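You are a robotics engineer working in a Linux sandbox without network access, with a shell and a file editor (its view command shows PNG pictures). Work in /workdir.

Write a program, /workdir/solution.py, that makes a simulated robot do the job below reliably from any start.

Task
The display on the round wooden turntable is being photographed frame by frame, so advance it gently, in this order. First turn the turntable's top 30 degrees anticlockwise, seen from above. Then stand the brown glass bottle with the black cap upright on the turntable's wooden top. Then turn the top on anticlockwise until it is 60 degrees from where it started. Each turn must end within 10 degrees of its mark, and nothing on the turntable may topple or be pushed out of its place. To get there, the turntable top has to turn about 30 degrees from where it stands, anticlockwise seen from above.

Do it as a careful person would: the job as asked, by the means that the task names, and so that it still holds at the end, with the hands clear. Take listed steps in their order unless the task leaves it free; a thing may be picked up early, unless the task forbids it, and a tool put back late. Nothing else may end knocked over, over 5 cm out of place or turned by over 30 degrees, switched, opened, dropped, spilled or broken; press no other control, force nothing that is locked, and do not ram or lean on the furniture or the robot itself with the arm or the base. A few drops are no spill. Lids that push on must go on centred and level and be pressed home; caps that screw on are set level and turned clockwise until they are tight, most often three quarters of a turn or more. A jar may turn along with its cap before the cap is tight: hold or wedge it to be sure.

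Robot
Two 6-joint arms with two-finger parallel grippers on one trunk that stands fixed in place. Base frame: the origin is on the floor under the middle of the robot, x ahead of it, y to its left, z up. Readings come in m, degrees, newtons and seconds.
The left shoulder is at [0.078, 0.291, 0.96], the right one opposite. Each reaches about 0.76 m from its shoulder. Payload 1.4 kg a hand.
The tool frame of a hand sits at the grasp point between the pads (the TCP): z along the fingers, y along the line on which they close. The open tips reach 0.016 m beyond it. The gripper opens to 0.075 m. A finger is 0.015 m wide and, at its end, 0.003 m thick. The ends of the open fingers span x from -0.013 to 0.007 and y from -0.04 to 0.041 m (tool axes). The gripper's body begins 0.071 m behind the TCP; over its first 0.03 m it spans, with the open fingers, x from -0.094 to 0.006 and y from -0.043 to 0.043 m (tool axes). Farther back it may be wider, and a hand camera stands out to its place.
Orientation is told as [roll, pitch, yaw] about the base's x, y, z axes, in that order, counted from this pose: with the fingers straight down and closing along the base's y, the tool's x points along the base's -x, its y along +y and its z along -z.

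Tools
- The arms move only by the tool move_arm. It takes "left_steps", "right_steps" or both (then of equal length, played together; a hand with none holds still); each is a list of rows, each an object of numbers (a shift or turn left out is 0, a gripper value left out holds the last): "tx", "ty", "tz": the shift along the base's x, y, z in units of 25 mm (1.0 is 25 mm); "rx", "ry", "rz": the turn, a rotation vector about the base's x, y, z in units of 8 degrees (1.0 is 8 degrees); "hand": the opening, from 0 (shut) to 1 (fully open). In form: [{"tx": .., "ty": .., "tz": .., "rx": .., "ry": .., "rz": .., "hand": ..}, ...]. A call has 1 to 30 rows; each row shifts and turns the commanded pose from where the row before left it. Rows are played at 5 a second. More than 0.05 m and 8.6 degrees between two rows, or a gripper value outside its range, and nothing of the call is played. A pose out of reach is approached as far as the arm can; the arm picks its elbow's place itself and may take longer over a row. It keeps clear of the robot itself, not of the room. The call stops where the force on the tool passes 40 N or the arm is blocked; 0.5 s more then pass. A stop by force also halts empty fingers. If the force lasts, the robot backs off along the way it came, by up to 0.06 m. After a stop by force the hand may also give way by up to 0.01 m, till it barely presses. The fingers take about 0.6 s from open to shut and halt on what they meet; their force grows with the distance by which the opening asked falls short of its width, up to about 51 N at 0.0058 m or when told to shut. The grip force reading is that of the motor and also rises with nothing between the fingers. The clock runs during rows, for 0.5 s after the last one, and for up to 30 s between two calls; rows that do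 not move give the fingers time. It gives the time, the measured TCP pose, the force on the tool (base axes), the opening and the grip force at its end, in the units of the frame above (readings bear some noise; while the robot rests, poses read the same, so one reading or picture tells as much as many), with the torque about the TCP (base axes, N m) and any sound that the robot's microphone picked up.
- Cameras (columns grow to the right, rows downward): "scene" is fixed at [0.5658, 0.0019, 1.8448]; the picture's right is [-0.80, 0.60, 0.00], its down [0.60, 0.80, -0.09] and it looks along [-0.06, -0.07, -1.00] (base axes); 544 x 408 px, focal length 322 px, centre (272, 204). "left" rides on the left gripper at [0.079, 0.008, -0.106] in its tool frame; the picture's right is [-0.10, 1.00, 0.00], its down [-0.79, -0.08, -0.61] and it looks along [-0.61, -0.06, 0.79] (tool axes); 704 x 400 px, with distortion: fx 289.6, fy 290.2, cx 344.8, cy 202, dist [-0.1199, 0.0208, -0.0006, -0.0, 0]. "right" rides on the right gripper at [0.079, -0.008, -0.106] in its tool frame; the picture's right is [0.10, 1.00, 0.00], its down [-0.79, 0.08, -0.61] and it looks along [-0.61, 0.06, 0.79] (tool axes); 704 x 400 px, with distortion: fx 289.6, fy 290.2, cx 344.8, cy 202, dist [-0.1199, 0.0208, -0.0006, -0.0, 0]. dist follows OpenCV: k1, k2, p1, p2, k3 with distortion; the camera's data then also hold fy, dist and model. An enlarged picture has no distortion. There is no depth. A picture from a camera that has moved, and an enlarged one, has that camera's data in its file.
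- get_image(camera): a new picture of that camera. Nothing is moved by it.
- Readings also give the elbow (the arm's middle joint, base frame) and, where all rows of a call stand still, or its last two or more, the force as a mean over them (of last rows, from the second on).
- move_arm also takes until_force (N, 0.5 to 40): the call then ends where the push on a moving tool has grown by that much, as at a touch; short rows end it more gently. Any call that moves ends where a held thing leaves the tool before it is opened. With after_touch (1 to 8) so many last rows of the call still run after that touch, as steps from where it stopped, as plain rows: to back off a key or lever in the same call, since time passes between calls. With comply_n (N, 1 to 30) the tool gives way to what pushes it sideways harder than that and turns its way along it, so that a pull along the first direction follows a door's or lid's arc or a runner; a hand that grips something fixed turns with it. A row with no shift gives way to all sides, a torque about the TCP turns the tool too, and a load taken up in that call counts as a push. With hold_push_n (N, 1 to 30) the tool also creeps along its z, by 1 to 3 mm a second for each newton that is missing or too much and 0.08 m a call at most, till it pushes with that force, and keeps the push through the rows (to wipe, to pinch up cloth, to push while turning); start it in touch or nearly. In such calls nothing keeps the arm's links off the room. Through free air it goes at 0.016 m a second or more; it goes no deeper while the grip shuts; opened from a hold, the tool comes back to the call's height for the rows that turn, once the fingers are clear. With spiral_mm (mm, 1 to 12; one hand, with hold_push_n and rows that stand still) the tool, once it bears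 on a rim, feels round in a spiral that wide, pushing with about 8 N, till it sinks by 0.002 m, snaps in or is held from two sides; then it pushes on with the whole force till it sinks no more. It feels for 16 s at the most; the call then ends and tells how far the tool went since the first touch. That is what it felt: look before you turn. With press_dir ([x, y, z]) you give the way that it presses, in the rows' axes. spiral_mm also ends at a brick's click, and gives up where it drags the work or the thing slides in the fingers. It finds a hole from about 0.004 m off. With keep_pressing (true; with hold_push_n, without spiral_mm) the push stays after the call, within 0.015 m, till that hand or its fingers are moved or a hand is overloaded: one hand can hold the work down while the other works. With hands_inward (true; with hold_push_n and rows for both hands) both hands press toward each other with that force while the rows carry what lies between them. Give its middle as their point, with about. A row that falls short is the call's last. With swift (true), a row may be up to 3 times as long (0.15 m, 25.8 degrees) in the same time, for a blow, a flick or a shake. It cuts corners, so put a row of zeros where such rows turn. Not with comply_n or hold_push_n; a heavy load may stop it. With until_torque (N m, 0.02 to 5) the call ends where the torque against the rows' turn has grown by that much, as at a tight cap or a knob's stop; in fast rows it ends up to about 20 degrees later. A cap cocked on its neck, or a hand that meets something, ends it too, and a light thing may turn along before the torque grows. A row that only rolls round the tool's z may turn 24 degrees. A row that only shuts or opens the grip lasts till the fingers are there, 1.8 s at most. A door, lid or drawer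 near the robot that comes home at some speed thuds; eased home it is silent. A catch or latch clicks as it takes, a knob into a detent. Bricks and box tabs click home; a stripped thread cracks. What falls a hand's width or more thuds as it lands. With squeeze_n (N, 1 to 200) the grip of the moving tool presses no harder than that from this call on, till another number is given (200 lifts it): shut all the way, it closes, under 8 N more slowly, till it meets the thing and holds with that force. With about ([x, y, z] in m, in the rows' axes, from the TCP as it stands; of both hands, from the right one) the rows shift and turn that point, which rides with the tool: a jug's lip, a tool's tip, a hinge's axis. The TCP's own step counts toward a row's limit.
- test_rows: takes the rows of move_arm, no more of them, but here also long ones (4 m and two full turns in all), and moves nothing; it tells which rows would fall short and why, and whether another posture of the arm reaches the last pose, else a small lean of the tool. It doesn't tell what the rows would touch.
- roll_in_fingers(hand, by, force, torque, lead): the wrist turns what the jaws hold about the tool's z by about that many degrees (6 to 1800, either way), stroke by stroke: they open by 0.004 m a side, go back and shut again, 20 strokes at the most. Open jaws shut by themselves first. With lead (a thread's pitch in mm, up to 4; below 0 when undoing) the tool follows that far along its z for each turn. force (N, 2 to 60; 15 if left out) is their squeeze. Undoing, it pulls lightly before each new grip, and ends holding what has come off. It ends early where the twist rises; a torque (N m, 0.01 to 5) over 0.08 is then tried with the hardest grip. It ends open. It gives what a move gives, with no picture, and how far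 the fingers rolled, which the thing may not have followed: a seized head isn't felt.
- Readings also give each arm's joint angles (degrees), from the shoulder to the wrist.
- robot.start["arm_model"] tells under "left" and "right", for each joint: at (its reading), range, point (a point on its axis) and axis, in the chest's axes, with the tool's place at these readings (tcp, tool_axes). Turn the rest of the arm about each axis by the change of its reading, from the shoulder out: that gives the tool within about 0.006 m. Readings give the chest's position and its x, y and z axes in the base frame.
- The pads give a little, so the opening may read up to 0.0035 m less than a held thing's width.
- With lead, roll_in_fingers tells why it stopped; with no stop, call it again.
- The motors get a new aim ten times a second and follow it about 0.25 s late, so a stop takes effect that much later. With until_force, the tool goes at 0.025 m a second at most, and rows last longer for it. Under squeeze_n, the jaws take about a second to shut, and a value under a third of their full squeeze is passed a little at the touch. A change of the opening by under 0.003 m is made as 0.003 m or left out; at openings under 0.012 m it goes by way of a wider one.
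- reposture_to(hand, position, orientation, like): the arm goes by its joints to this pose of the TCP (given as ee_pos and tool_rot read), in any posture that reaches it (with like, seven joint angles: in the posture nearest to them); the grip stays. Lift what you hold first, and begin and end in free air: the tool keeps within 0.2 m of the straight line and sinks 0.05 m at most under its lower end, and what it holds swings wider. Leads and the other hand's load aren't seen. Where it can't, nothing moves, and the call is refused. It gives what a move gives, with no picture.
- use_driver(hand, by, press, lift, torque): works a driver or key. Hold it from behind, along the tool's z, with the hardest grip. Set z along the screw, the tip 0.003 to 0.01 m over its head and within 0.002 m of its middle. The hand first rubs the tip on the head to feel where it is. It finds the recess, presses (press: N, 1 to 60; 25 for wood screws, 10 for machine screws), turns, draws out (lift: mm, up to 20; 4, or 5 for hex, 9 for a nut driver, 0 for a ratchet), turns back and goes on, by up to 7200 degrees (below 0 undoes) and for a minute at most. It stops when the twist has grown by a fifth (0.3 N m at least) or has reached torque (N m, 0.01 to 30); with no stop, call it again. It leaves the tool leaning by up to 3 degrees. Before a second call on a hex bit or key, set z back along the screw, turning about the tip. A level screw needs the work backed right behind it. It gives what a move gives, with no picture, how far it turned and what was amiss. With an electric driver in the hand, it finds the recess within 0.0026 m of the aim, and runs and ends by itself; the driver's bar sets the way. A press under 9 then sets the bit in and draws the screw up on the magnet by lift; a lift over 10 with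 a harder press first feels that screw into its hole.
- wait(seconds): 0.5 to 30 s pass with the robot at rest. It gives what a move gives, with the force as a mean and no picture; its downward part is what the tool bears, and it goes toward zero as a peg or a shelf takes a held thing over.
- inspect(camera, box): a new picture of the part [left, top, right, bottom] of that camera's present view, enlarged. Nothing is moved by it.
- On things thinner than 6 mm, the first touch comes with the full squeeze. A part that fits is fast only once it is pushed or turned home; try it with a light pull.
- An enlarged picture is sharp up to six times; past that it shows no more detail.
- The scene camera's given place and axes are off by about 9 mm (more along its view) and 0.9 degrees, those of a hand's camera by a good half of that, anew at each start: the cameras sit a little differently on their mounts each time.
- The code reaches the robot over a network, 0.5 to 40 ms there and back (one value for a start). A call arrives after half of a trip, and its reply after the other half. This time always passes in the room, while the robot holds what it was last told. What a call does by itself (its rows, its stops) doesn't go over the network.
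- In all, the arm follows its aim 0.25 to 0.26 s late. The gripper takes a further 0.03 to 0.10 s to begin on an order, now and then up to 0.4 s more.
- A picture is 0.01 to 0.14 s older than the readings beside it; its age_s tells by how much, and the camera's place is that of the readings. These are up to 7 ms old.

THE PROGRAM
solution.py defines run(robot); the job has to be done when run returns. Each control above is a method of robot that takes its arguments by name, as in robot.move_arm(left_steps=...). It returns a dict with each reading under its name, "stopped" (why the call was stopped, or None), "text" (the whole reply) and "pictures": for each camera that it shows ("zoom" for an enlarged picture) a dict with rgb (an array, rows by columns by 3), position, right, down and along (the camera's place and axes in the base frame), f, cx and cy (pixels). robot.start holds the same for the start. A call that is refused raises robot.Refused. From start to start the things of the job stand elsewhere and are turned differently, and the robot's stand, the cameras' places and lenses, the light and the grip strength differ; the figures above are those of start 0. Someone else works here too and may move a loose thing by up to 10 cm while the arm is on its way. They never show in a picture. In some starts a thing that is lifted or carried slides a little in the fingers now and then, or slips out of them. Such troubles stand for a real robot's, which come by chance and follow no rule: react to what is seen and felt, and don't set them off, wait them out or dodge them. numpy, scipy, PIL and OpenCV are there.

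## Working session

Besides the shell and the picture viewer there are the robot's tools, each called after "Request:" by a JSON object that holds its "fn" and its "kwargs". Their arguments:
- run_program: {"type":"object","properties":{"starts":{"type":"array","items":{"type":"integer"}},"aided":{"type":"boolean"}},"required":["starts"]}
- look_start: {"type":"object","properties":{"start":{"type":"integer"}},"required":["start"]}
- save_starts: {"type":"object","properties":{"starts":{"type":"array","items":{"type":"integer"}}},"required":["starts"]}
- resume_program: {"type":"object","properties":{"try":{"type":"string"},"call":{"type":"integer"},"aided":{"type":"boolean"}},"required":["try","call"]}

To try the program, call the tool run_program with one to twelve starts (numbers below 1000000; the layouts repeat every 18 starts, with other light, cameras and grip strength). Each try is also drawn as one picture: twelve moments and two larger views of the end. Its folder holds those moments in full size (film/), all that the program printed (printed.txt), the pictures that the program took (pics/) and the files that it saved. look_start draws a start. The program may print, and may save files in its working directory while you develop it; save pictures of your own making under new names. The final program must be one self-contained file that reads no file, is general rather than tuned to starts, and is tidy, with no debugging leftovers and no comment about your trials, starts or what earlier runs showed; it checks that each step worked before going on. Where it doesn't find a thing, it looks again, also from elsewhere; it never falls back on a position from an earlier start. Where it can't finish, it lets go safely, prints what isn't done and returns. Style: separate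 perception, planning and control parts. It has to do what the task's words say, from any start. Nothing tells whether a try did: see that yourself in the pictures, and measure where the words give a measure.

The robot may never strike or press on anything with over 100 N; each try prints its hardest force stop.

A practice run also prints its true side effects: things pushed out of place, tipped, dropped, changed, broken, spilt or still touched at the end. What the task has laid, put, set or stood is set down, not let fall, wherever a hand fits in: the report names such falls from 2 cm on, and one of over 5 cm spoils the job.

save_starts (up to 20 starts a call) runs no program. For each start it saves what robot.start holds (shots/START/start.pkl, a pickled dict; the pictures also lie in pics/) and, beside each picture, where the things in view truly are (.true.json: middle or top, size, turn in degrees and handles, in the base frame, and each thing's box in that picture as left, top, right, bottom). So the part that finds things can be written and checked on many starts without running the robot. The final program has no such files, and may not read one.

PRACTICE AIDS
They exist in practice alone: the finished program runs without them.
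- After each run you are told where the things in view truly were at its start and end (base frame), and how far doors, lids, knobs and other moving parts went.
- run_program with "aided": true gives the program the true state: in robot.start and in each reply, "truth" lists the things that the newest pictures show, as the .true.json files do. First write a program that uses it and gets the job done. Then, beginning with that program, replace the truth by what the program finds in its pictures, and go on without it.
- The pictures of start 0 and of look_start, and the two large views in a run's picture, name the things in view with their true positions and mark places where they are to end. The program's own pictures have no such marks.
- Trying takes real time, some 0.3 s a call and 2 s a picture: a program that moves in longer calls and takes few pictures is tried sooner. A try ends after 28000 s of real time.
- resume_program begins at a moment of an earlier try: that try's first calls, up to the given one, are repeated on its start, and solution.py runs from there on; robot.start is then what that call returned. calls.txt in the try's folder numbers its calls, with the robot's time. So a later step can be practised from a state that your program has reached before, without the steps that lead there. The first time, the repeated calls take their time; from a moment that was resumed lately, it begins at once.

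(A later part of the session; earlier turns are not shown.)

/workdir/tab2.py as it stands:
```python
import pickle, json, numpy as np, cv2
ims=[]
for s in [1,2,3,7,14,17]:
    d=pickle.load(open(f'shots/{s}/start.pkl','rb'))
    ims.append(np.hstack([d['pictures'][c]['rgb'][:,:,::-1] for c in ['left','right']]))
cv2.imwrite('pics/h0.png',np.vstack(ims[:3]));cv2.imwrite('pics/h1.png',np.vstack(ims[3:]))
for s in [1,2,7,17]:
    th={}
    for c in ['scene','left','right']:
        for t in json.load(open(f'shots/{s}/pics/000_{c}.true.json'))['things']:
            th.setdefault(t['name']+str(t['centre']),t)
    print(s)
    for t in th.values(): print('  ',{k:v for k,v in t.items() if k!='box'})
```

```bash
cd /workdir; sed -i "s/t\['name'\]+str(t\['centre'\])/t['name']+str(t.get('centre'))/" tab2.py; python3 tab2.py | cut -c1-250
```

```text
1
   {'name': 'turntable top', 'centre': [0.455, -0.481, 0.767], 'handles': [[0.39, -0.303, 0.767]], 'moves': 'turns', 'axis': [0.0, 0.0, 1.0], 'pivot': [0.455, -0.481, 0.76], 'now': 155.0, 'shut_open': [0.0, 360.0]}
   {'name': 'lemon fragrance bottle', 'centre': [0.231, -0.344, 0.79], 'size': [0.047, 0.047, 0.1], 'yaw': -110.0, 'tilt': 0, 'foot_top_z': [0.74, 0.84]}
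   {'name': 'wooden turntable', 'top': [0.455, -0.481, 0.776], 'size': [0.26, 0.26], 'yaw': -70.0}
   {'name': 'fragrance bottle cap', 'centre': [0.231, -0.344, 0.836], 'size': [0.028, 0.028, 0.018], 'yaw': -110.0, 'tilt': 0, 'foot_top_z': [0.827, 0.844]}
   {'name': 'dropper cap', 'centre': [0.392, -0.405, 0.855], 'size': [0.022, 0.022, 0.032], 'yaw': -112.0, 'tilt': 0, 'foot_top_z': [0.839, 0.871]}
   {'name': 'dye bottle', 'centre': [0.392, -0.405, 0.82], 'size': [0.028, 0.028, 0.089], 'yaw': -112.0, 'tilt': 0, 'foot_top_z': [0.776, 0.865]}
   {'name': 'dropper cap', 'centre': [0.371, -0.513, 0.855], 'size': [0.022, 0.022, 0.032], 'yaw': -84.0, 'tilt': 0, 'foot_top_z': [0.839, 0.871]}
   {'name': 'wax succulent', 'centre': [0.434, -0.444, 0.819], 'size': [0.022, 0.022, 0.017], 'yaw': -161.0, 'tilt': 8, 'foot_top_z': [0.808, 0.829]}
   {'name': 'dropper cap', 'centre': [0.49, -0.371, 0.855], 'size': [0.022, 0.022, 0.032], 'yaw': -175.0, 'tilt': 0, 'foot_top_z': [0.839, 0.871]}
   {'name': 'dye bottle', 'centre': [0.371, -0.513, 0.82], 'size': [0.028, 0.028, 0.089], 'yaw': -84.0, 'tilt': 0, 'foot_top_z': [0.776, 0.865]}
   {'name': 'candle wick', 'centre': [0.519, -0.08, 0.805], 'size': [0.014, 0.014, 0.118], 'yaw': 67.0, 'tilt': 39, 'foot_top_z': [0.754, 0.855]}
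   {'name': 'wax succulent', 'centre': [0.456, -0.43, 0.819], 'size': [0.019, 0.019, 0.017], 'yaw': 132.0, 'tilt': 10, 'foot_top_z': [0.808, 0.829]}
   {'name': 'glass measuring jug', 'centre': [0.517, -0.074, 0.811], 'size': [0.139, 0.101, 0.122], 'yaw': -59.0, 'tilt': 0, 'foot_top_z': [0.75, 0.872]}
   {'name': 'probe cover', 'centre': [0.571, -0.007, 0.942], 'size': [0.007, 0.006, 0.026], 'yaw': 125.0, 'tilt': 35, 'foot_top_z': [0.929, 0.955]}
   {'name': 'number two thermometer', 'centre': [0.541, -0.064, 0.852], 'size': [0.024, 0.012, 0.237], 'yaw': 125.0, 'tilt': 35, 'foot_top_z': [0.748, 0.955]}
   {'name': 'wax succulent', 'centre': [0.421, -0.485, 0.817], 'size': [0.022, 0.022, 0.015], 'yaw': -28.0, 'tilt': 0, 'foot_top_z': [0.809, 0.824]}
2
   {'name': 'turntable top', 'centre': [0.712, -0.069, 0.767], 'handles': [[0.54, 0.011, 0.767]], 'moves': 'turns', 'axis': [0.0, 0.0, 1.0], 'pivot': [0.712, -0.069, 0.76], 'now': 155.0, 'shut_open': [0.0, 360.0]}
   {'name': 'lemon fragrance bottle', 'centre': [0.457, -0.021, 0.79], 'size': [0.047, 0.047, 0.1], 'yaw': 130.0, 'tilt': 0, 'foot_top_z': [0.74, 0.84]}
   {'name': 'wooden turntable', 'top': [0.712, -0.069, 0.776], 'size': [0.26, 0.26], 'yaw': -25.0}
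   {'name': 'fragrance bottle cap', 'centre': [0.457, -0.021, 0.836], 'size': [0.028, 0.028, 0.018], 'yaw': 130.0, 'tilt': 0, 'foot_top_z': [0.827, 0.844]}
   {'name': 'dropper cap', 'centre': [0.614, -0.06, 0.855], 'size': [0.022, 0.022, 0.032], 'yaw': -67.0, 'tilt': 0, 'foot_top_z': [0.839, 0.871]}
   {'name': 'probe cover', 'centre': [0.459, 0.349, 0.942], 'size': [0.007, 0.006, 0.026], 'yaw': 170.0, 'tilt': 35, 'foot_top_z': [0.929, 0.955]}
   {'name': 'number four scale tare button', 'centre': [0.389, -0.373, 0.761], 'handles': [[0.389, -0.373, 0.762]], 'moves': 'slides', 'axis': [0.0, 0.0, -1.0], 'now': -0.0, 'shut_open': [0.0, 0.001]}
   {'name': 'candle wick', 'centre': [0.473, 0.26, 0.805], 'size': [0.014, 0.014, 0.118], 'yaw': 112.0, 'tilt': 39, 'foot_top_z': [0.754, 0.855]}
   {'name': 'dye bottle', 'centre': [0.614, -0.06, 0.82], 'size': [0.028, 0.028, 0.089], 'yaw': -67.0, 'tilt': 0, 'foot_top_z': [0.776, 0.865]}
   {'name': 'glass measuring jug', 'centre': [0.468, 0.263, 0.811], 'size': [0.139, 0.101, 0.122], 'yaw': -14.0, 'tilt': 0, 'foot_top_z': [0.75, 0.872]}
   {'name': 'number two thermometer', 'centre': [0.478, 0.287, 0.852], 'size': [0.024, 0.012, 0.237], 'yaw': 170.0, 'tilt': 35, 'foot_top_z': [0.748, 0.955]}
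   {'name': 'dropper cap', 'centre': [0.675, -0.15, 0.855], 'size': [0.022, 0.022, 0.032], 'yaw': -39.0, 'tilt': 0, 'foot_top_z': [0.839, 0.871]}
   {'name': 'number four scale', 'centre': [0.457, -0.405, 0.75], 'size': [0.145, 0.18, 0.02], 'yaw': -90.0, 'tilt': 0, 'foot_top_z': [0.74, 0.76]}
   {'name': 'number four scale power button', 'centre': [0.389, -0.438, 0.761], 'handles': [[0.389, -0.438, 0.762]], 'moves': 'slides', 'axis': [0.0, 0.0, -1.0], 'now': -0.0, 'shut_open': [0.0, 0.001]}
   {'name': 'wax leaf', 'centre': [0.671, -0.088, 0.815], 'size': [0.016, 0.016, 0.007], 'yaw': 145.0, 'tilt': 28, 'foot_top_z': [0.807, 0.823]}
   {'name': 'wax succulent', 'centre': [0.671, -0.058, 0.819], 'size': [0.022, 0.022, 0.017], 'yaw': -116.0, 'tilt': 8, 'foot_top_z': [0.808, 0.829]}
7
   {'name': 'turntable top', 'centre': [0.662, -0.069, 0.767], 'handles': [[0.49, 0.011, 0.767]], 'moves': 'turns', 'axis': [0.0, 0.0, 1.0], 'pivot': [0.662, -0.069, 0.76], 'now': 155.0, 'shut_open': [0.0, 360.0]}
   {'name': 'lemon fragrance bottle', 'centre': [0.43, -0.089, 0.79], 'size': [0.047, 0.047, 0.1], 'yaw': 57.0, 'tilt': 0, 'foot_top_z': [0.74, 0.84]}
   {'name': 'fragrance bottle cap', 'centre': [0.43, -0.089, 0.836], 'size': [0.028, 0.028, 0.018], 'yaw': 57.0, 'tilt': 0, 'foot_top_z': [0.827, 0.844]}
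   {'name': 'candle wick', 'centre': [0.423, 0.26, 0.805], 'size': [0.014, 0.014, 0.118], 'yaw': 112.0, 'tilt': 39, 'foot_top_z': [0.754, 0.855]}
   {'name': 'number two thermometer', 'centre': [0.428, 0.287, 0.852], 'size': [0.024, 0.012, 0.237], 'yaw': 170.0, 'tilt': 35, 'foot_top_z': [0.748, 0.955]}
   {'name': 'glass measuring jug', 'centre': [0.418, 0.263, 0.811], 'size': [0.139, 0.101, 0.122], 'yaw': -14.0, 'tilt': 0, 'foot_top_z': [0.75, 0.872]}
   {'name': 'probe cover', 'centre': [0.409, 0.349, 0.942], 'size': [0.007, 0.006, 0.026], 'yaw': 170.0, 'tilt': 35, 'foot_top_z': [0.929, 0.955]}
   {'name': 'dropper cap', 'centre': [0.564, -0.06, 0.855], 'size': [0.022, 0.022, 0.032], 'yaw': -67.0, 'tilt': 0, 'foot_top_z': [0.839, 0.871]}
   {'name': 'number two cork trivet', 'centre': [0.446, 0.271, 0.745], 'size': [0.19, 0.19, 0.01], 'yaw': -80.0, 'tilt': 0, 'foot_top_z': [0.74, 0.75]}
   {'name': 'dye bottle', 'centre': [0.564, -0.06, 0.82], 'size': [0.028, 0.028, 0.089], 'yaw': -67.0, 'tilt': 0, 'foot_top_z': [0.776, 0.865]}
   {'name': 'number four scale tare button', 'centre': [0.339, -0.373, 0.761], 'handles': [[0.339, -0.373, 0.762]], 'moves': 'slides', 'axis': [0.0, 0.0, -1.0], 'now': -0.0, 'shut_open': [0.0, 0.001]}
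   {'name': 'dropper cap', 'centre': [0.625, -0.15, 0.855], 'size': [0.022, 0.022, 0.032], 'yaw': -39.0, 'tilt': 0, 'foot_top_z': [0.839, 0.871]}
   {'name': 'dropper cap', 'centre': [0.609, 0.034, 0.855], 'size': [0.022, 0.022, 0.032], 'yaw': -130.0, 'tilt': 0, 'foot_top_z': [0.839, 0.871]}
   {'name': 'number two scale power button', 'centre': [0.328, 0.419, 0.761], 'handles': [[0.328, 0.419, 0.762]], 'moves': 'slides', 'axis': [0.0, 0.0, -1.0], 'now': -0.0, 'shut_open': [0.0, 0.001]}
   {'name': 'wax leaf', 'centre': [0.621, -0.088, 0.815], 'size': [0.016, 0.016, 0.007], 'yaw': 145.0, 'tilt': 28, 'foot_top_z': [0.807, 0.823]}
   {'name': 'laminated work mat', 'centre': [0.442, 0.37, 0.74], 'size': [0.42, 0.297, 0.0], 'yaw': -90.0, 'tilt': 0, 'foot_top_z': [0.74, 0.74]}
17
   {'name': 'turntable top', 'centre': [0.662, -0.119, 0.767], 'handles': [[0.49, -0.039, 0.767]], 'moves': 'turns', 'axis': [0.0, 0.0, 1.0], 'pivot': [0.662, -0.119, 0.76], 'now': 155.0, 'shut_open': [0.0, 360.0]}
   {'name': 'lemon fragrance bottle', 'centre': [0.35, -0.113, 0.79], 'size': [0.047, 0.047, 0.1], 'yaw': -64.0, 'tilt': 0, 'foot_top_z': [0.74, 0.84]}
   {'name': 'fragrance bottle cap', 'centre': [0.35, -0.113, 0.836], 'size': [0.028, 0.028, 0.018], 'yaw': -64.0, 'tilt': 0, 'foot_top_z': [0.827, 0.844]}
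   {'name': 'probe cover', 'centre': [0.409, 0.299, 0.942], 'size': [0.007, 0.006, 0.026], 'yaw': 170.0, 'tilt': 35, 'foot_top_z': [0.929, 0.955]}
   {'name': 'number two thermometer', 'centre': [0.428, 0.237, 0.852], 'size': [0.024, 0.012, 0.237], 'yaw': 170.0, 'tilt': 35, 'foot_top_z': [0.748, 0.955]}
   {'name': 'candle wick', 'centre': [0.423, 0.21, 0.805], 'size': [0.014, 0.014, 0.118], 'yaw': 112.0, 'tilt': 39, 'foot_top_z': [0.754, 0.855]}
   {'name': 'glass measuring jug', 'centre': [0.418, 0.213, 0.811], 'size': [0.139, 0.101, 0.122], 'yaw': -14.0, 'tilt': 0, 'foot_top_z': [0.75, 0.872]}
   {'name': 'dropper cap', 'centre': [0.564, -0.11, 0.855], 'size': [0.022, 0.022, 0.032], 'yaw': -67.0, 'tilt': 0, 'foot_top_z': [0.839, 0.871]}
   {'name': 'dye bottle', 'centre': [0.564, -0.11, 0.82], 'size': [0.028, 0.028, 0.089], 'yaw': -67.0, 'tilt': 0, 'foot_top_z': [0.776, 0.865]}
   {'name': 'number two cork trivet', 'centre': [0.446, 0.221, 0.745], 'size': [0.19, 0.19, 0.01], 'yaw': -80.0, 'tilt': 0, 'foot_top_z': [0.74, 0.75]}
   {'name': 'dropper cap', 'centre': [0.625, -0.2, 0.855], 'size': [0.022, 0.022, 0.032], 'yaw': -39.0, 'tilt': 0, 'foot_top_z': [0.839, 0.871]}
   {'name': 'wax leaf', 'centre': [0.621, -0.138, 0.815], 'size': [0.016, 0.016, 0.007], 'yaw': 145.0, 'tilt': 28, 'foot_top_z': [0.807, 0.823]}
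   {'name': 'wax succulent', 'centre': [0.621, -0.108, 0.819], 'size': [0.022, 0.022, 0.017], 'yaw': -116.0, 'tilt': 8, 'foot_top_z': [0.808, 0.829]}
   {'name': 'dye bottle', 'centre': [0.625, -0.2, 0.82], 'size': [0.028, 0.028, 0.089], 'yaw': -39.0, 'tilt': 0, 'foot_top_z': [0.776, 0.865]}
   {'name': 'number four scale tare button', 'centre': [0.339, -0.423, 0.761], 'handles': [[0.339, -0.423, 0.762]], 'moves': 'slides', 'axis': [0.0, 0.0, -1.0], 'now': -0.0, 'shut_open': [0.0, 0.001]}
   {'name': 'wax succulent', 'centre': [0.633, -0.125, 0.817], 'size': [0.02, 0.02, 0.016], 'yaw': -50.0, 'tilt': 0, 'foot_top_z': [0.809, 0.825]}
```

View /workdir/runs/002_start7/pics/000_scene.png

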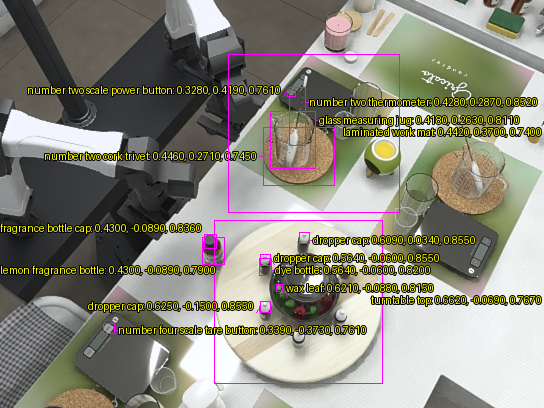

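View /workdir/pics/h1.png

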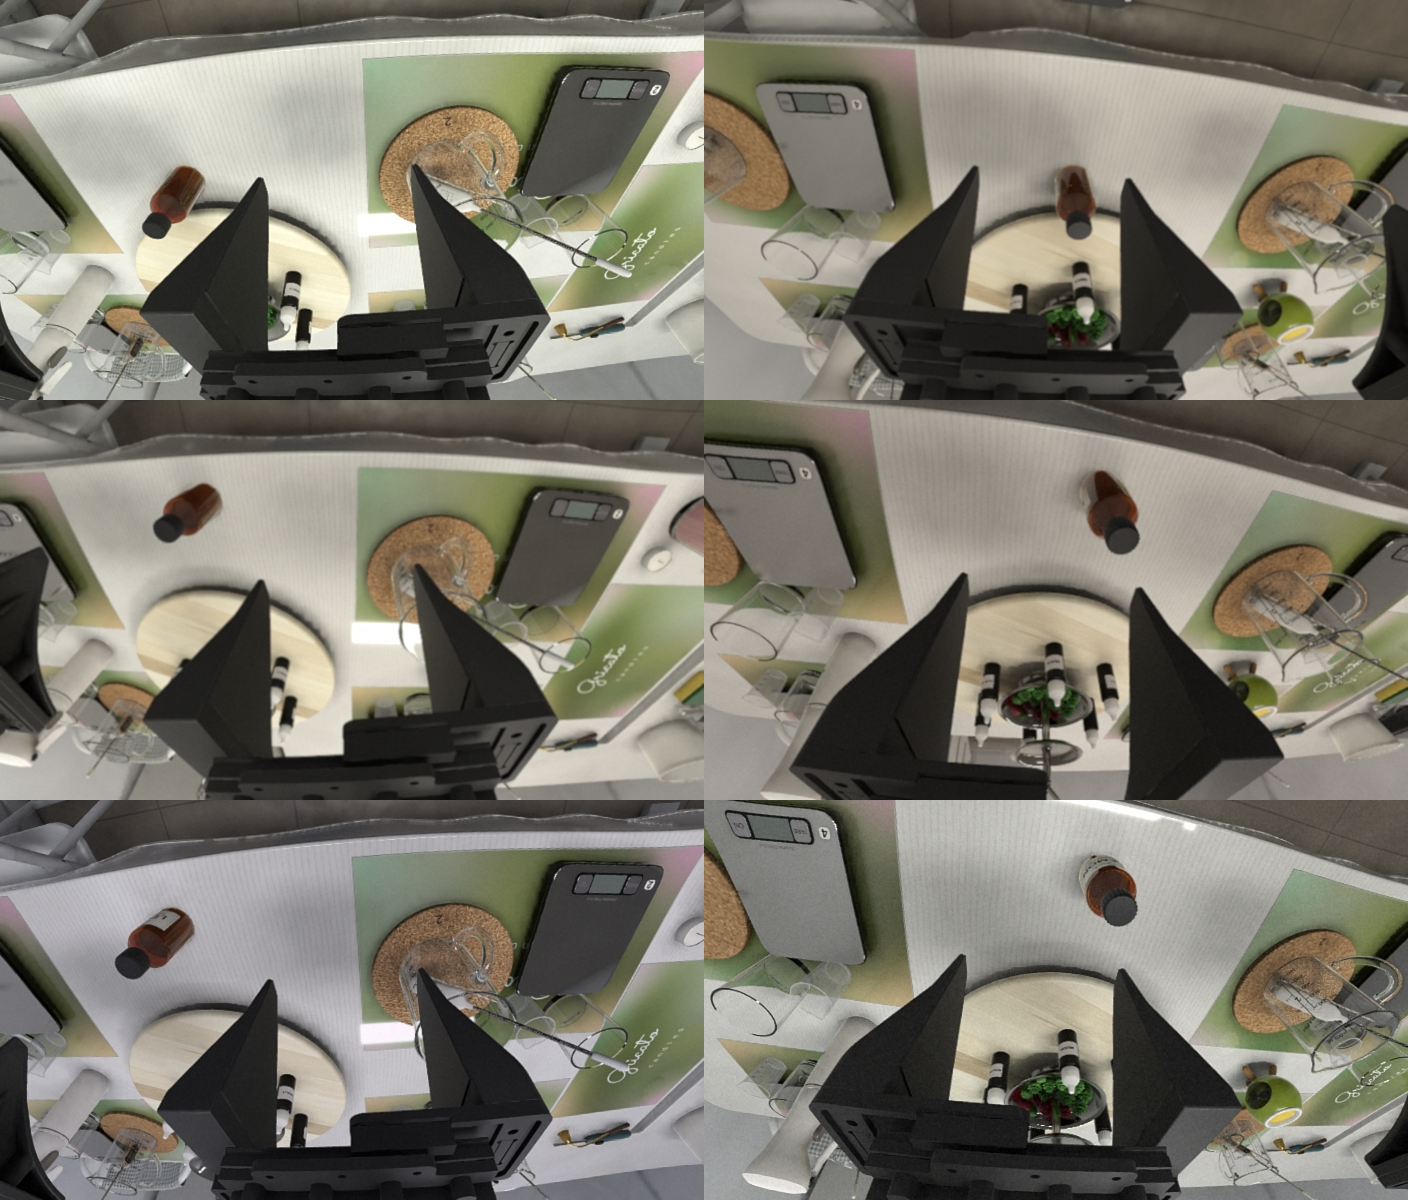

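```bash
mkdir -p /workdir/dev; cd /workdir; cat > dev/kin.py <<'E'
import numpy as np
from scipy.spatial.transform import Rotation as Rot
DOWN=np.diag([-1.,1,-1])
def rot_of(rpy): return Rot.from_euler('xyz',rpy,degrees=True).as_matrix()@DOWN
def rpy_of(R): return Rot.from_matrix(R@DOWN).as_euler('xyz',degrees=True)
def tool_rot(heading,tilt,spin=0):
    return Rot.from_euler('ZYZ',[heading,-tilt,spin],degrees=True).as_matrix()@DOWN
class Chain:
    def __init__(s,start,hand):
        m=start['arm_model'][hand]; idx=[0,1,3,4,5,6]; s.idx=idx
        C=np.array(start['chest axes']).T; c=np.array(start['chest position'])
        s.at=np.array(m['at'])[idx]; s.rng=np.array(m['range'])[idx]
        s.pt=np.array(m['point'])[idx]@C.T+c; s.ax=np.array(m['axis'])[idx]@C.T
        s.ax/=np.linalg.norm(s.ax,axis=1)[:,None]
        s.tcp=C@np.array(m['tcp'])+c; s.R=rot_of(start[hand+'_tool_rot'])
    def fk(s,q):
        R=np.eye(3);t=np.zeros(3);P=[];A=[]
        for p,a,d in zip(s.pt,s.ax,np.radians(q-s.at)):
            P.append(R@p+t);A.append(R@a)
            K=np.array([[0,-a[2],a[1]],[a[2],0,-a[0]],[-a[1],a[0],0]])
            r=np.eye(3)+np.sin(d)*K+(1-np.cos(d))*K@K
            t=t+R@(p-r@p);R=R@r
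        return R@s.tcp+t,R@s.R,np.array(P),np.array(A)
    def ik(s,p,R,q=None):
        q=s.at.copy() if q is None else q.copy()
        for i in range(60):
            x,Rx,P,A=s.fk(q)
            e=np.r_[p-x,0.2*Rot.from_matrix(R@Rx.T).as_rotvec()]
            if np.linalg.norm(e)<2e-4: return q
            J=np.vstack([np.cross(A,x-P).T,0.2*A.T])
            dq=np.degrees(np.linalg.solve(J.T@J+1e-4*np.eye(6),J.T@e))
            q=np.clip(q+dq*min(1,20/abs(dq).max()),s.rng[:,0],s.rng[:,1])
        return None
E
cat > dev/t1.py <<'E'
import sys; sys.path.insert(0,'dev')
from kin import *
import pickle
np.set_printoptions(precision=3,suppress=True,linewidth=150)
d=pickle.load(open('shots/0/start.pkl','rb'))
ch=Chain(d,'right')
for tilt in [0,15,25,30,35,40,45,55]:
    out=[]
    for r in np.arange(0.1,0.8,0.01):
        q=ch.ik(np.array([0.06+r,-0.3,0.79]),tool_rot(0,tilt))
        if q is not None: out.append((r,q))
    print(tilt,round(out[0][0],2),out[0][1],round(out[-1][0],2),out[-1][1], out[-5][1])
# bench geometry
d=pickle.load(open('shots/10/start.pkl','rb'));p=d['pictures']['scene']
for u,v in [(169,72),(480,117),(180,15),(478,33)]:
    ray=p['along']+p['right']*(u-p['cx'])/p['f']+p['down']*(v-p['cy'])/p['f']
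    print([p['position']+ray*(z-p['position'][2])/ray[2] for z in (0.85,0.9)])
E
python3 dev/t1.py
```

```text
0 0.1 [  0.091  -8.941 161.8    27.175  90.027   0.012] 0.48 [ 0.037 72.676 32.99  74.365 90.031 -0.041] [ 0.038 57.398 62.952 59.685 90.031 -0.04 ]
15 0.1 [  0.101 -33.027 172.66   25.409  90.052   0.02 ] 0.55 [ 0.036 78.757 20.014 66.231 90.035 -0.042] [ 0.037 58.921 59.268 46.84  90.035 -0.041]
25 0.14 [  0.095 -31.311 174.184  12.169  90.062   0.01 ] 0.59 [ 0.036 76.055 27.091 51.885 90.037 -0.043] [ 0.037 58.901 60.98  35.146 90.037 -0.042]
30 0.17 [  0.083 -24.061 173.646   0.457  90.061  -0.003] 0.61 [ 0.036 75.65  29.34  45.026 90.038 -0.044] [ 0.037 59.296 61.705 29.019 90.038 -0.043]
35 0.19 [  0.078 -20.094 174.772  -9.634  90.061  -0.011] 0.63 [ 0.036 76.057 30.343 38.615 90.039 -0.045] [ 0.037 60.151 61.943 22.948 90.039 -0.044]
40 0.22 [  0.074 -10.745 173.837 -23.047  90.064  -0.016] 0.65 [ 0.036 77.374 29.882 32.78  90.039 -0.045] [ 0.037 61.347 61.924 16.769 90.04  -0.045]
45 0.24 [  0.071  -3.633 174.503 -35.818  90.065  -0.021] 0.67 [ 0.036 79.542 28.069 27.419 90.04  -0.046] [ 0.037 63.007 61.373 10.656 90.041 -0.046]
55 0.28 [  0.069  14.751 174.157 -63.828  90.067  -0.027] 0.7 [ 0.035 79.868 33.616 11.55  90.041 -0.048] [ 0.036 65.311 63.4   -3.669 90.042 -0.047]
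[array([ 0.138, -0.42 ,  0.85 ]), array([ 0.171, -0.402,  0.9  ])]
[array([0.21 , 0.442, 0.85 ]), array([0.24 , 0.413, 0.9  ])]
[array([-0.057, -0.418,  0.85 ]), array([-0.013, -0.399,  0.9  ])]
[array([-0.063,  0.455,  0.85 ]), array([-0.018,  0.426,  0.9  ])]
```

```bash
cd /workdir; cat dev/kin.py > solution.py; cat >> solution.py <<'E'
import pickle, os, time
np.set_printoptions(precision=4,suppress=True,linewidth=170)
LOG=[]
def truth(rep,name):
    t=rep.get('truth')
    if isinstance(t,dict): t=t.get('things',t)
    for x in t or []:
        if x['name']==name: return x
class Arm:
    def __init__(s,robot,h):
        s.r=robot;s.h=h;s.last=robot.start
        s.p=np.array(s.last[h+'_ee_pos']);s.R=rot_of(s.last[h+'_tool_rot'])
    def rows(s,poses,step=0.025,ang=6,hand=None):
        rows=[];p,R=s.p,s.R
        for p2,R2 in poses:
            rv=Rot.from_matrix(R2@R.T).as_rotvec(degrees=True);d=p2-p
            n=max(1,int(np.ceil(max(np.linalg.norm(d)/step,np.linalg.norm(rv)/ang))))
            for i in range(n):
                r=dict(zip(['tx','ty','tz','rx','ry','rz'],map(float,np.r_[d/n/0.025,rv/n/8])))
                if hand is not None: r['hand']=hand
                rows.append(r)
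            p,R=p2,R2
        s.p,s.R=p,R
        return rows
    def go(s,poses,tag='',step=0.025,ang=6,hand=None,**kw):
        rows=s.rows(poses,step,ang,hand)
        for i in range(0,len(rows),30):
            s.last=s.r.move_arm(**{s.h+'_steps':rows[i:i+30]},**kw)
        L=s.last;h=s.h
        tt=truth(L,'turntable top')
        print(tag,'t',L['t'],'err',np.array(L[h+'_ee_pos'])-s.p,'pos',L[h+'_ee_pos'],'rot',Rot.from_matrix(rot_of(L[h+'_tool_rot'])@s.R.T).as_rotvec(degrees=True).round(1),'F',L[h+'_ft_force'],L['stopped'],list(L['pictures']),tt and tt['now'])
        LOG.append((tag,s.p,s.R,L))
        return L
def run(robot):
    print(os.getcwd(),os.listdir('.'),[m for m in dir(robot) if m[0]!='_'])
    print(type(robot.start['truth']))
    c=np.array(truth(robot.start,'turntable top')['centre']);c[2]=0.776
    a=Arm(robot,'right')
    base=np.array([0.06,-0.3])
    def pose(ang,r,z,tilt=35):
        p=c+np.array([r*np.cos(np.radians(ang)),r*np.sin(np.radians(ang)),z])
        return p,tool_rot(np.degrees(np.arctan2(*(p[:2]-base)[::-1])),tilt)
    a.go([(np.array([0.35,-0.25,1.0]),tool_rot(15,10))],'up')
    print(a.last['text'])
    for tag,ps in [('v1',pose(195,0.25,0.2,15)),('v2',pose(190,0.22,0.12,20)),('v3',pose(185,0.17,0.08,35))]:
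        a.go([ps],tag)
        LOG.append((tag+'img',a.p,a.R,robot.get_image(camera='right')))
    a.go([pose(185,0.165,0.05)],'closed',hand=0.0)
    LOG.append(('img',a.p,a.R,robot.get_image(camera='right')))
    for z in [0.04,0.035,0.03,0.025,0.02,0.015,0.01,0.005,0.0,-0.005]:
        a.go([pose(185,0.165,z)],f'z{z}',step=0.003)
    LOG.append(('img',a.p,a.R,robot.get_image(camera='right')))
    for k in range(3):
        a.go([pose(185+10*k+i,0.165,-0.005) for i in range(1,11)],f'arc{k}')
        r=robot.get_image(camera='scene');LOG.append(('img',a.p,a.R,r));print(truth(r,'turntable top'))
    a.go([pose(215,0.165,0.05)],'lift',step=0.005)
    r=robot.get_image(camera='scene');LOG.append(('img',a.p,a.R,r));print(truth(r,'turntable top'))
    print(r['text'])
    r=robot.inspect(camera='scene',box=[150,170,300,310]);LOG.append(('zoom',a.p,a.R,r));print(r['text'],{k:(v.shape if k=='rgb' else v) for k,v in r['pictures']['zoom'].items()})
    pickle.dump(LOG,open('log.pkl','wb'))
E
```

```text
(no output)
```

Request:
{"fn": "run_program", "kwargs": {"starts": [0], "aided": true}}

```text
start 0: the program ran to its end; ended at 29 s after 29 calls; force stops 0; side effects: none; picture: runs/003_start0/film.png
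truly, at the start (base frame, m): turntable top middle [0.712, -0.069, 0.767], turned to 155.0 degrees (shut 0.0, open 360.0); lemon fragrance bottle middle [0.469, 0.062, 0.79], turned 158.0 degrees; fragrance bottle cap middle [0.469, 0.062, 0.836], turned 158.0 degrees; number four scale power button middle [0.389, -0.438, 0.761], slid to -0.0 (shut 0.0, open 0.001); probe cover middle [0.459, 0.349, 0.942], turned 170.0 degrees; number four scale tare button middle [0.389, -0.373, 0.761], slid to -0.0 (shut 0.0, open 0.001); glass measuring jug middle [0.468, 0.263, 0.811], turned -14.0 degrees; number two thermometer middle [0.478, 0.287, 0.852], turned 170.0 degrees; number four thermometer middle [0.495, -0.614, 0.851], turned -38.0 degrees; number four scale middle [0.457, -0.405, 0.75], turned -90.0 degrees; glass measuring jug middle [0.46, -0.611, 0.811], turned 54.0 degrees; laminated work mat middle [0.475, -0.493, 0.74], turned -91.0 degrees; checked cloth middle [0.219, -0.565, 0.682], its own corners [[0.302, -0.698, 0.587], [0.294, -0.422, 0.589], [0.199, -0.444, 0.552], [0.214, -0.696, 0.557]], 24% lying open; number two cork trivet middle [0.496, 0.271, 0.745], turned -80.0 degrees; number four cork trivet middle [0.478, -0.585, 0.745], turned 20.0 degrees; number two scale power button middle [0.378, 0.419, 0.761], slid to -0.0 (shut 0.0, open 0.001)
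truly, at the end (base frame, m): turntable top middle [0.712, -0.069, 0.767], turned to 184.9 degrees (shut 0.0, open 360.0); lemon fragrance bottle middle [0.469, 0.062, 0.79], turned 158.0 degrees; dye bottle middle [0.622, -0.11, 0.82], turned -37.0 degrees; dropper cap middle [0.622, -0.11, 0.855], turned -37.0 degrees; wax leaf middle [0.686, -0.106, 0.815], turned 175.0 degrees; wax succulent middle [0.671, -0.08, 0.819], turned -86.0 degrees; wax succulent middle [0.663, -0.054, 0.819], turned -153.0 degrees; dye bottle middle [0.72, -0.158, 0.82], turned -9.0 degrees; dropper cap middle [0.72, -0.158, 0.855], turned -9.0 degrees; dye bottle middle [0.615, -0.006, 0.82], turned -100.0 degrees; dropper cap middle [0.615, -0.006, 0.855], turned -100.0 degrees; wax succulent middle [0.673, -0.03, 0.819], turned 139.0 degrees; tiered stand middle [0.715, -0.056, 0.883], turned -1.0 degrees; wax succulent middle [0.701, -0.019, 0.821], turned 72.0 degrees; plastic beaker middle [0.576, -0.394, 0.772], turned 5.0 degrees; dye bottle middle [0.808, -0.12, 0.82], turned 53.0 degrees
truly, parts that move: turntable top turns from 0 (shut) to 360 (open) degrees: 155 at the start, 153.3 to 185.4 on the way, 184.9 at the end; number four scale power button slides from 0 (shut) to 1 (open) mm: -0 at the start, -0 to -0 on the way, -0 at the end; number four scale tare button slides from 0 (shut) to 1 (open) mm: -0 at the start, -0 to -0 on the way, -0 at the end; number two scale power button slides from 0 (shut) to 1 (open) mm: -0 at the start, -0 to -0 on the way, -0 at the end; spray trigger turns from 0 (shut) to 22 (open) degrees: -0 at the start, -0 to -0 on the way, -0 at the end
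0016 0.0072] pos [0.5493, -0.0818, 0.8082] rot [ 0.3 -0.9 -0. ] F [1.1, 0.2, 2.4] None [] 155.0
z0.02 t 13.1 err [0.0014 0.0013 0.0079] pos [0.549, -0.0821, 0.8039] rot [ 0.3 -0.8 -0. ] F [-4.0, -1.4, 2.0] None [] 155.0
z0.015 t 14.0 err [0.0024 0.0008 0.0066] pos [0.55, -0.0826, 0.7976] rot [ 0.3 -0.6 -0.1] F [-3.5, -1.6, 2.0] None [] 155.0
z0.01 t 15.0 err [0.0027 0.0021 0.0091] pos [0.5503, -0.0813, 0.7951] rot [ 0.3 -0.9 -0. ] F [-0.8, -0.9, 2.6] None [] 155.0
z0.005 t 15.9 err [0.0043 0.0022 0.0138] pos [0.5519, -0.0812, 0.7948] rot [ 0.5 -1.2 -0.1] F [-4.9, -1.5, 3.4] None [] 154.9
z0.0 t 16.9 err [0.006  0.0046 0.0186] pos [0.5536, -0.0788, 0.7946] rot [ 1.  -1.8  0.2] F [-0.9, -0.7, 4.7] None [] 154.0
z-0.005 t 17.8 err [0.0082 0.0056 0.0232] pos [0.5558, -0.0778, 0.7942] rot [ 1.4 -2.3  0.2] F [-1.8, -1.6, 6.8] None [] 153.3
arc0 t 20.4 err [0.0126 0.0148 0.0233] pos [0.5652, -0.0969, 0.7943] rot [ 2.1 -3.3  1.1] F [-0.2, 0.6, 6.0] None [] 159.6
{'name': 'turntable top', 'centre': [0.712, -0.069, 0.767], 'handles': [[0.534, -0.003, 0.767]], 'moves': 'turns', 'axis': [0.0, 0.0, 1.0], 'pivot': [0.712, -0.069, 0.76], 'now': 159.6, 'shut_open': [0.0, 360.0]}
arc1 t 23.0 err [0.014  0.0087 0.0235] pos [0.5765, -0.13, 0.7945] rot [ 1.5 -3.9  0.5] F [0.3, 0.7, 4.3] None [] 173.7
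{'name': 'turntable top', 'centre': [0.712, -0.069, 0.767], 'handles': [[0.523, -0.048, 0.767]], 'moves': 'turns', 'axis': [0.0, 0.0, 1.0], 'pivot': [0.712, -0.069, 0.76], 'now': 173.7, 'shut_open': [0.0, 360.0]}
arc2 t 25.6 err [0.0126 0.0073 0.0232] pos [0.5894, -0.1563, 0.7942] rot [ 1.2 -3.7  0.4] F [-5.1, -0.3, 6.4] None [] 185.4
{'name': 'turntable top', 'centre': [0.712, -0.069, 0.767], 'handles': [[0.523, -0.087, 0.767]], 'moves': 'turns', 'axis': [0.0, 0.0, 1.0], 'pivot': [0.712, -0.069, 0.76], 'now': 185.4, 'shut_open': [0.0, 360.0]}
lift t 28.6 err [-0.0054  0.0014 -0.0109] pos [0.5714, -0.1622, 0.8151] rot [-0.2  1.2  0.3] F [-0.3, -0.4, -2.6] None [] 184.9
{'name': 'turntable top', 'centre': [0.712, -0.069, 0.767], 'handles': [[0.523, -0.085, 0.767]], 'moves': 'turns', 'axis': [0.0, 0.0, 1.0], 'pivot': [0.712, -0.069, 0.76], 'now': 184.9, 'shut_open': [0.0, 360.0]}
taken
2.91 times; it has an f, cx and cy of its own {'position': array([0.5658, 0.0019, 1.8448]), 'right': array([-0.8018,  0.5977,  0.    ]), 'down': array([ 0.5951,  0.7983, -0.0929]), 'along': array([-0.0555, -0.0745, -0.9957]), 'f': 939.9, 'cx': 409.0, 'cy': 99.1, 'age_s': 0.051, 'rgb': (408, 544, 3)}
```

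```bash
cd /workdir; ls runs/003_start0 runs/003_start0/pics; head -32 runs/003_start0/printed.txt | cut -c1-400; cat runs/003_start0/calls.txt | cut -c1-150 | head -8
```

```text
runs/003_start0:
calls.txt
film
film.png
log.pkl
pics
printed.txt
solution.py

runs/003_start0/pics:
000_left.json
000_left.png
000_right.json
000_right.png
000_scene.json
000_scene.png
003_right.json
003_right.png
006_right.json
006_right.png
008_right.json
008_right.png
010_right.json
010_right.png
023_right.json
023_right.png
025_scene.json
025_scene.png
027_scene.json
027_scene.png
029_scene.json
029_scene.png
031_scene.json
031_scene.png
032_zoom.json
032_zoom.png
/workdir/runs/003_start0 ['.link', 'solution.py', 'printed.txt', 'pics'] ['Refused', 'start']
<class 'list'>
up t 2.4 err [-0.0036  0.0013 -0.0022] pos [0.3464, -0.2487, 0.9978] rot [0.2 0.5 0.4] F [-4.8, -2.7, -3.5] None [] 155.0
t: 2.4
left_ee_pos: [0.2934, 0.1542, 0.9965]
left_tool_rot: [0.1, 0.6, -0.2]
left_ft_force: [0.9, -0.3, -0.9]
left_ft_torque: [-0.01, -0.01, 0.04]
left_gripper_width: 0.075
left_grasp_force: 0.0
left_joint angles: [27.6, 9.7, 0.0, 90.4, 80.5, 89.8, 27.4]
left_elbow: [0.1169, 0.2701, 1.22]
right_ee_pos: [0.3464, -0.2487, 0.9978]
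right_tool_rot: [0.3, -9.6, 15.3]
right_ft_force: [-4.8, -2.7, -3.5]
right_ft_torque: [0.04, 0.0, 0.06]
right_gripper_width: 0.075
right_grasp_force: 0.1
right_joint angles: [10.2, 4.9, 0.0, 94.5, 71.0, 88.8, -5.0]
right_elbow: [0.1019, -0.2921, 1.2228]
right joints allow a turn about the tool's z of: [130.0, -120.0]
chest position: [0.0, -0.0, 0.96]
chest axes: [[1.0, 0.0, 0.0], [0.0, 1.0, 0.0], [0.0, 0.0, 1.0]]
v1 t 4.3 err [-0.0012 -0.0003  0.0023] pos [0.4693, -0.134, 0.9783] rot [ 0.  -0.3  0.2] F [-8.8, -4.1, -4.4] None [] 155.0
v2 t 5.7 err [ 0.0014 -0.001   0.0066] pos [0.4967, -0.1082, 0.9026] rot [ 0.2 -0.5 -0.2] F [-3.9, -2.8, 1.4] None [] 155.0
v3 t 6.9 err [0.0021 0.     0.0092] pos [0.5447, -0.0838, 0.8652] rot [ 0.3 -0.9 -0.2] F [-3.7, -2.0, 1.7] None [] 155.0
closed t 7.9 err [ 0.001  -0.0003  0.0085] pos [0.5486, -0.0837, 0.8345] rot [ 0.4 -0.8 -0.1] F [-2.1, -1.2, 3.2] None [] 155.0
z0.04 t 9.3 err [0.0019 0.001  0.0084] pos [0.5495, -0.0824, 0.8244] rot [ 0.4 -0.8 -0.1] F [-0.9, 0.7, 2.5] None [] 155.0
z0.035 t 10.2 err [0.0023 0.0013 0.0075] pos [0.5499, -0.0821, 0.8185] rot [ 0.4 -0.8 -0.1] F [-0.8, -0.3, 2.5] None [] 155.0
z0.03 t 11.2 err [0.0021 0.0022 0.0067] pos [0.5497, -0.0812, 0.8127] rot [ 0.3 -0.8 -0. ] F [1.8, -0.2, 1.8] None [] 155.0
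z0.025 t 12.2 err [0.0017 0.0016 0.0072] pos [0.5493, -0.0818, 0.8082] rot [ 0.3 -0.9 -0. ] F [1.1, 0.2, 2.4] None [] 155.0
z0.02 t 13.1 err [0.0014 0.0013 0.0079] pos [0.549, -0.0821, 0.8039] rot [ 0.3 -0.8 -0. ] F [-4.0, -1.4, 2.0] None [] 155.0
1 2.4 s move_arm
2 4.3 s move_arm
3 4.4 s get_image
4 5.7 s move_arm
5 5.8 s get_image
6 6.9 s move_arm
7 7.0 s get_image
8 7.9 s move_arm
```

View /workdir/runs/003_start0/film.png

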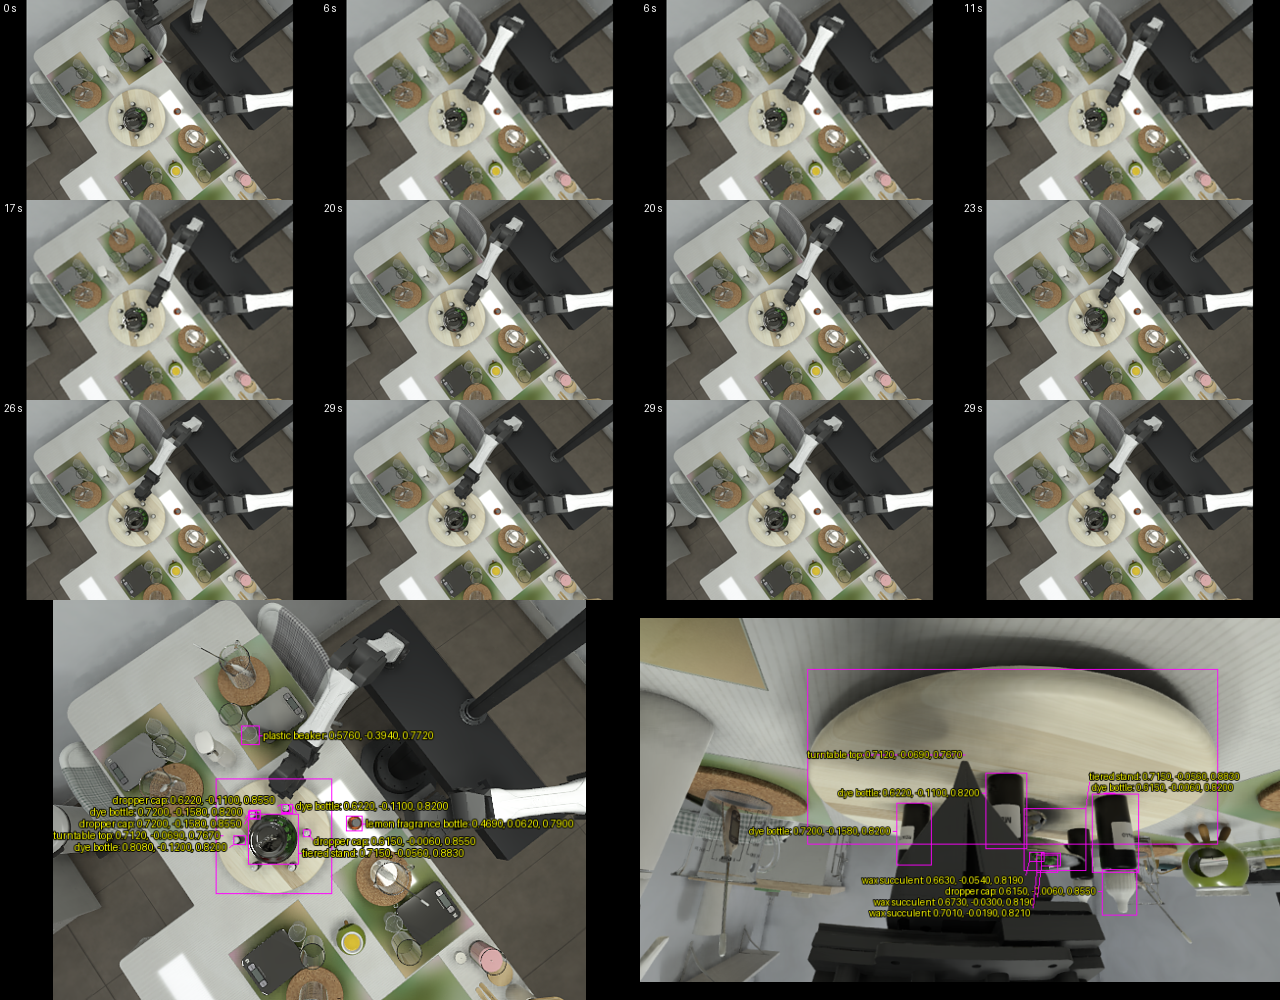

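```bash
cd /workdir; python3 -c "
import cv2,numpy as np
p='runs/003_start0/pics/'
im=[cv2.imread(p+n+'_right.png') for n in ['003','006','008','010','023']]
z=cv2.imread(p+'032_zoom.png'); z=cv2.copyMakeBorder(z[:400],0,0,0,160,0)
im.append(z)
cv2.imwrite('pics/a.png',np.vstack([np.hstack(im[i:i+2]) for i in (0,2,4)]))
import pickle
L=pickle.load(open('runs/003_start0/log.pkl','rb'))
seen={}
for tag,p,R,r in L:
    for t in r.get('truth',[]):
        if t['name'] in ('tiered stand','dye bottle','plastic beaker'): seen[(t['name'],tuple(t['centre']))]=t
for t in seen.values(): print(t)
print([ (tag,len(r.get('truth',[]))) for tag,p,R,r in L][:8])
print(L[2][3].keys())
"
```

```text
{'name': 'plastic beaker', 'centre': [0.576, -0.394, 0.772], 'size': [0.054, 0.054, 0.063], 'yaw': 5.0, 'tilt': 0, 'foot_top_z': [0.74, 0.804]}
{'name': 'dye bottle', 'centre': [0.675, -0.15, 0.82], 'size': [0.028, 0.028, 0.089], 'yaw': -39.0, 'tilt': 0, 'foot_top_z': [0.776, 0.865]}
{'name': 'tiered stand', 'centre': [0.721, -0.059, 0.883], 'size': [0.16, 0.156, 0.214], 'yaw': -33.0, 'tilt': 0, 'foot_top_z': [0.776, 0.99]}
{'name': 'dye bottle', 'centre': [0.659, 0.034, 0.82], 'size': [0.028, 0.028, 0.089], 'yaw': -130.0, 'tilt': 0, 'foot_top_z': [0.776, 0.865]}
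{'name': 'dye bottle', 'centre': [0.614, -0.06, 0.82], 'size': [0.028, 0.028, 0.089], 'yaw': -67.0, 'tilt': 0, 'foot_top_z': [0.776, 0.865]}
{'name': 'dye bottle', 'centre': [0.614, -0.059, 0.82], 'size': [0.028, 0.028, 0.089], 'yaw': -67.0, 'tilt': 0, 'foot_top_z': [0.776, 0.865]}
{'name': 'dye bottle', 'centre': [0.66, 0.034, 0.82], 'size': [0.028, 0.028, 0.089], 'yaw': -130.0, 'tilt': 0, 'foot_top_z': [0.776, 0.865]}
{'name': 'dye bottle', 'centre': [0.614, -0.058, 0.82], 'size': [0.028, 0.028, 0.089], 'yaw': -68.0, 'tilt': 0, 'foot_top_z': [0.776, 0.865]}
{'name': 'dye bottle', 'centre': [0.674, -0.149, 0.82], 'size': [0.028, 0.028, 0.089], 'yaw': -40.0, 'tilt': 0, 'foot_top_z': [0.776, 0.865]}
{'name': 'dye bottle', 'centre': [0.661, 0.035, 0.82], 'size': [0.028, 0.028, 0.089], 'yaw': -131.0, 'tilt': 0, 'foot_top_z': [0.776, 0.865]}
{'name': 'dye bottle', 'centre': [0.614, -0.057, 0.82], 'size': [0.028, 0.028, 0.089], 'yaw': -69.0, 'tilt': 0, 'foot_top_z': [0.776, 0.865]}
{'name': 'dye bottle', 'centre': [0.673, -0.149, 0.82], 'size': [0.028, 0.028, 0.089], 'yaw': -41.0, 'tilt': 0, 'foot_top_z': [0.776, 0.865]}
{'name': 'dye bottle', 'centre': [0.663, 0.035, 0.82], 'size': [0.028, 0.028, 0.089], 'yaw': -132.0, 'tilt': 0, 'foot_top_z': [0.776, 0.865]}
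{'name': 'dye bottle', 'centre': [0.767, -0.163, 0.82], 'size': [0.028, 0.028, 0.089], 'yaw': 21.0, 'tilt': 0, 'foot_top_z': [0.776, 0.865]}
{'name': 'dye bottle', 'centre': [0.613, -0.068, 0.82], 'size': [0.028, 0.028, 0.089], 'yaw': -62.0, 'tilt': 0, 'foot_top_z': [0.776, 0.865]}
{'name': 'dye bottle', 'centre': [0.682, -0.153, 0.82], 'size': [0.028, 0.028, 0.089], 'yaw': -34.0, 'tilt': 0, 'foot_top_z': [0.776, 0.865]}
{'name': 'dye bottle', 'centre': [0.651, 0.029, 0.82], 'size': [0.028, 0.028, 0.089], 'yaw': -125.0, 'tilt': 0, 'foot_top_z': [0.776, 0.865]}
{'name': 'tiered stand', 'centre': [0.72, -0.058, 0.883], 'size': [0.16, 0.156, 0.214], 'yaw': -26.0, 'tilt': 0, 'foot_top_z': [0.776, 0.99]}
{'name': 'dye bottle', 'centre': [0.778, -0.156, 0.82], 'size': [0.028, 0.028, 0.089], 'yaw': 28.0, 'tilt': 0, 'foot_top_z': [0.776, 0.865]}
{'name': 'dye bottle', 'centre': [0.616, -0.092, 0.82], 'size': [0.028, 0.028, 0.089], 'yaw': -48.0, 'tilt': 0, 'foot_top_z': [0.776, 0.865]}
{'name': 'dye bottle', 'centre': [0.703, -0.158, 0.82], 'size': [0.028, 0.028, 0.089], 'yaw': -20.0, 'tilt': 0, 'foot_top_z': [0.776, 0.865]}
{'name': 'dye bottle', 'centre': [0.629, 0.012, 0.82], 'size': [0.028, 0.028, 0.089], 'yaw': -111.0, 'tilt': 0, 'foot_top_z': [0.776, 0.865]}
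{'name': 'tiered stand', 'centre': [0.717, -0.057, 0.883], 'size': [0.16, 0.156, 0.214], 'yaw': -12.0, 'tilt': 0, 'foot_top_z': [0.776, 0.99]}
{'name': 'dye bottle', 'centre': [0.797, -0.138, 0.82], 'size': [0.028, 0.028, 0.089], 'yaw': 42.0, 'tilt': 0, 'foot_top_z': [0.776, 0.865]}
{'name': 'dye bottle', 'centre': [0.622, -0.111, 0.82], 'size': [0.028, 0.028, 0.089], 'yaw': -37.0, 'tilt': 0, 'foot_top_z': [0.776, 0.865]}
{'name': 'dye bottle', 'centre': [0.721, -0.158, 0.82], 'size': [0.028, 0.028, 0.089], 'yaw': -9.0, 'tilt': 0, 'foot_top_z': [0.776, 0.865]}
{'name': 'dye bottle', 'centre': [0.615, -0.007, 0.82], 'size': [0.028, 0.028, 0.089], 'yaw': -100.0, 'tilt': 0, 'foot_top_z': [0.776, 0.865]}
{'name': 'tiered stand', 'centre': [0.715, -0.056, 0.883], 'size': [0.16, 0.156, 0.214], 'yaw': -1.0, 'tilt': 0, 'foot_top_z': [0.776, 0.99]}
{'name': 'dye bottle', 'centre': [0.809, -0.119, 0.82], 'size': [0.028, 0.028, 0.089], 'yaw': 53.0, 'tilt': 0, 'foot_top_z': [0.776, 0.865]}
{'name': 'dye bottle', 'centre': [0.622, -0.11, 0.82], 'size': [0.028, 0.028, 0.089], 'yaw': -37.0, 'tilt': 0, 'foot_top_z': [0.776, 0.865]}
{'name': 'dye bottle', 'centre': [0.72, -0.158, 0.82], 'size': [0.028, 0.028, 0.089], 'yaw': -9.0, 'tilt': 0, 'foot_top_z': [0.776, 0.865]}
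{'name': 'dye bottle', 'centre': [0.615, -0.006, 0.82], 'size': [0.028, 0.028, 0.089], 'yaw': -100.0, 'tilt': 0, 'foot_top_z': [0.776, 0.865]}
{'name': 'dye bottle', 'centre': [0.808, -0.12, 0.82], 'size': [0.028, 0.028, 0.089], 'yaw': 53.0, 'tilt': 0, 'foot_top_z': [0.776, 0.865]}
[('up', 16), ('v1', 16), ('v1img', 16), ('v2', 16), ('v2img', 16), ('v3', 16), ('v3img', 16), ('closed', 16)]
dict_keys(['stopped', 'text', 'taken', 'truth', 'pictures'])
```

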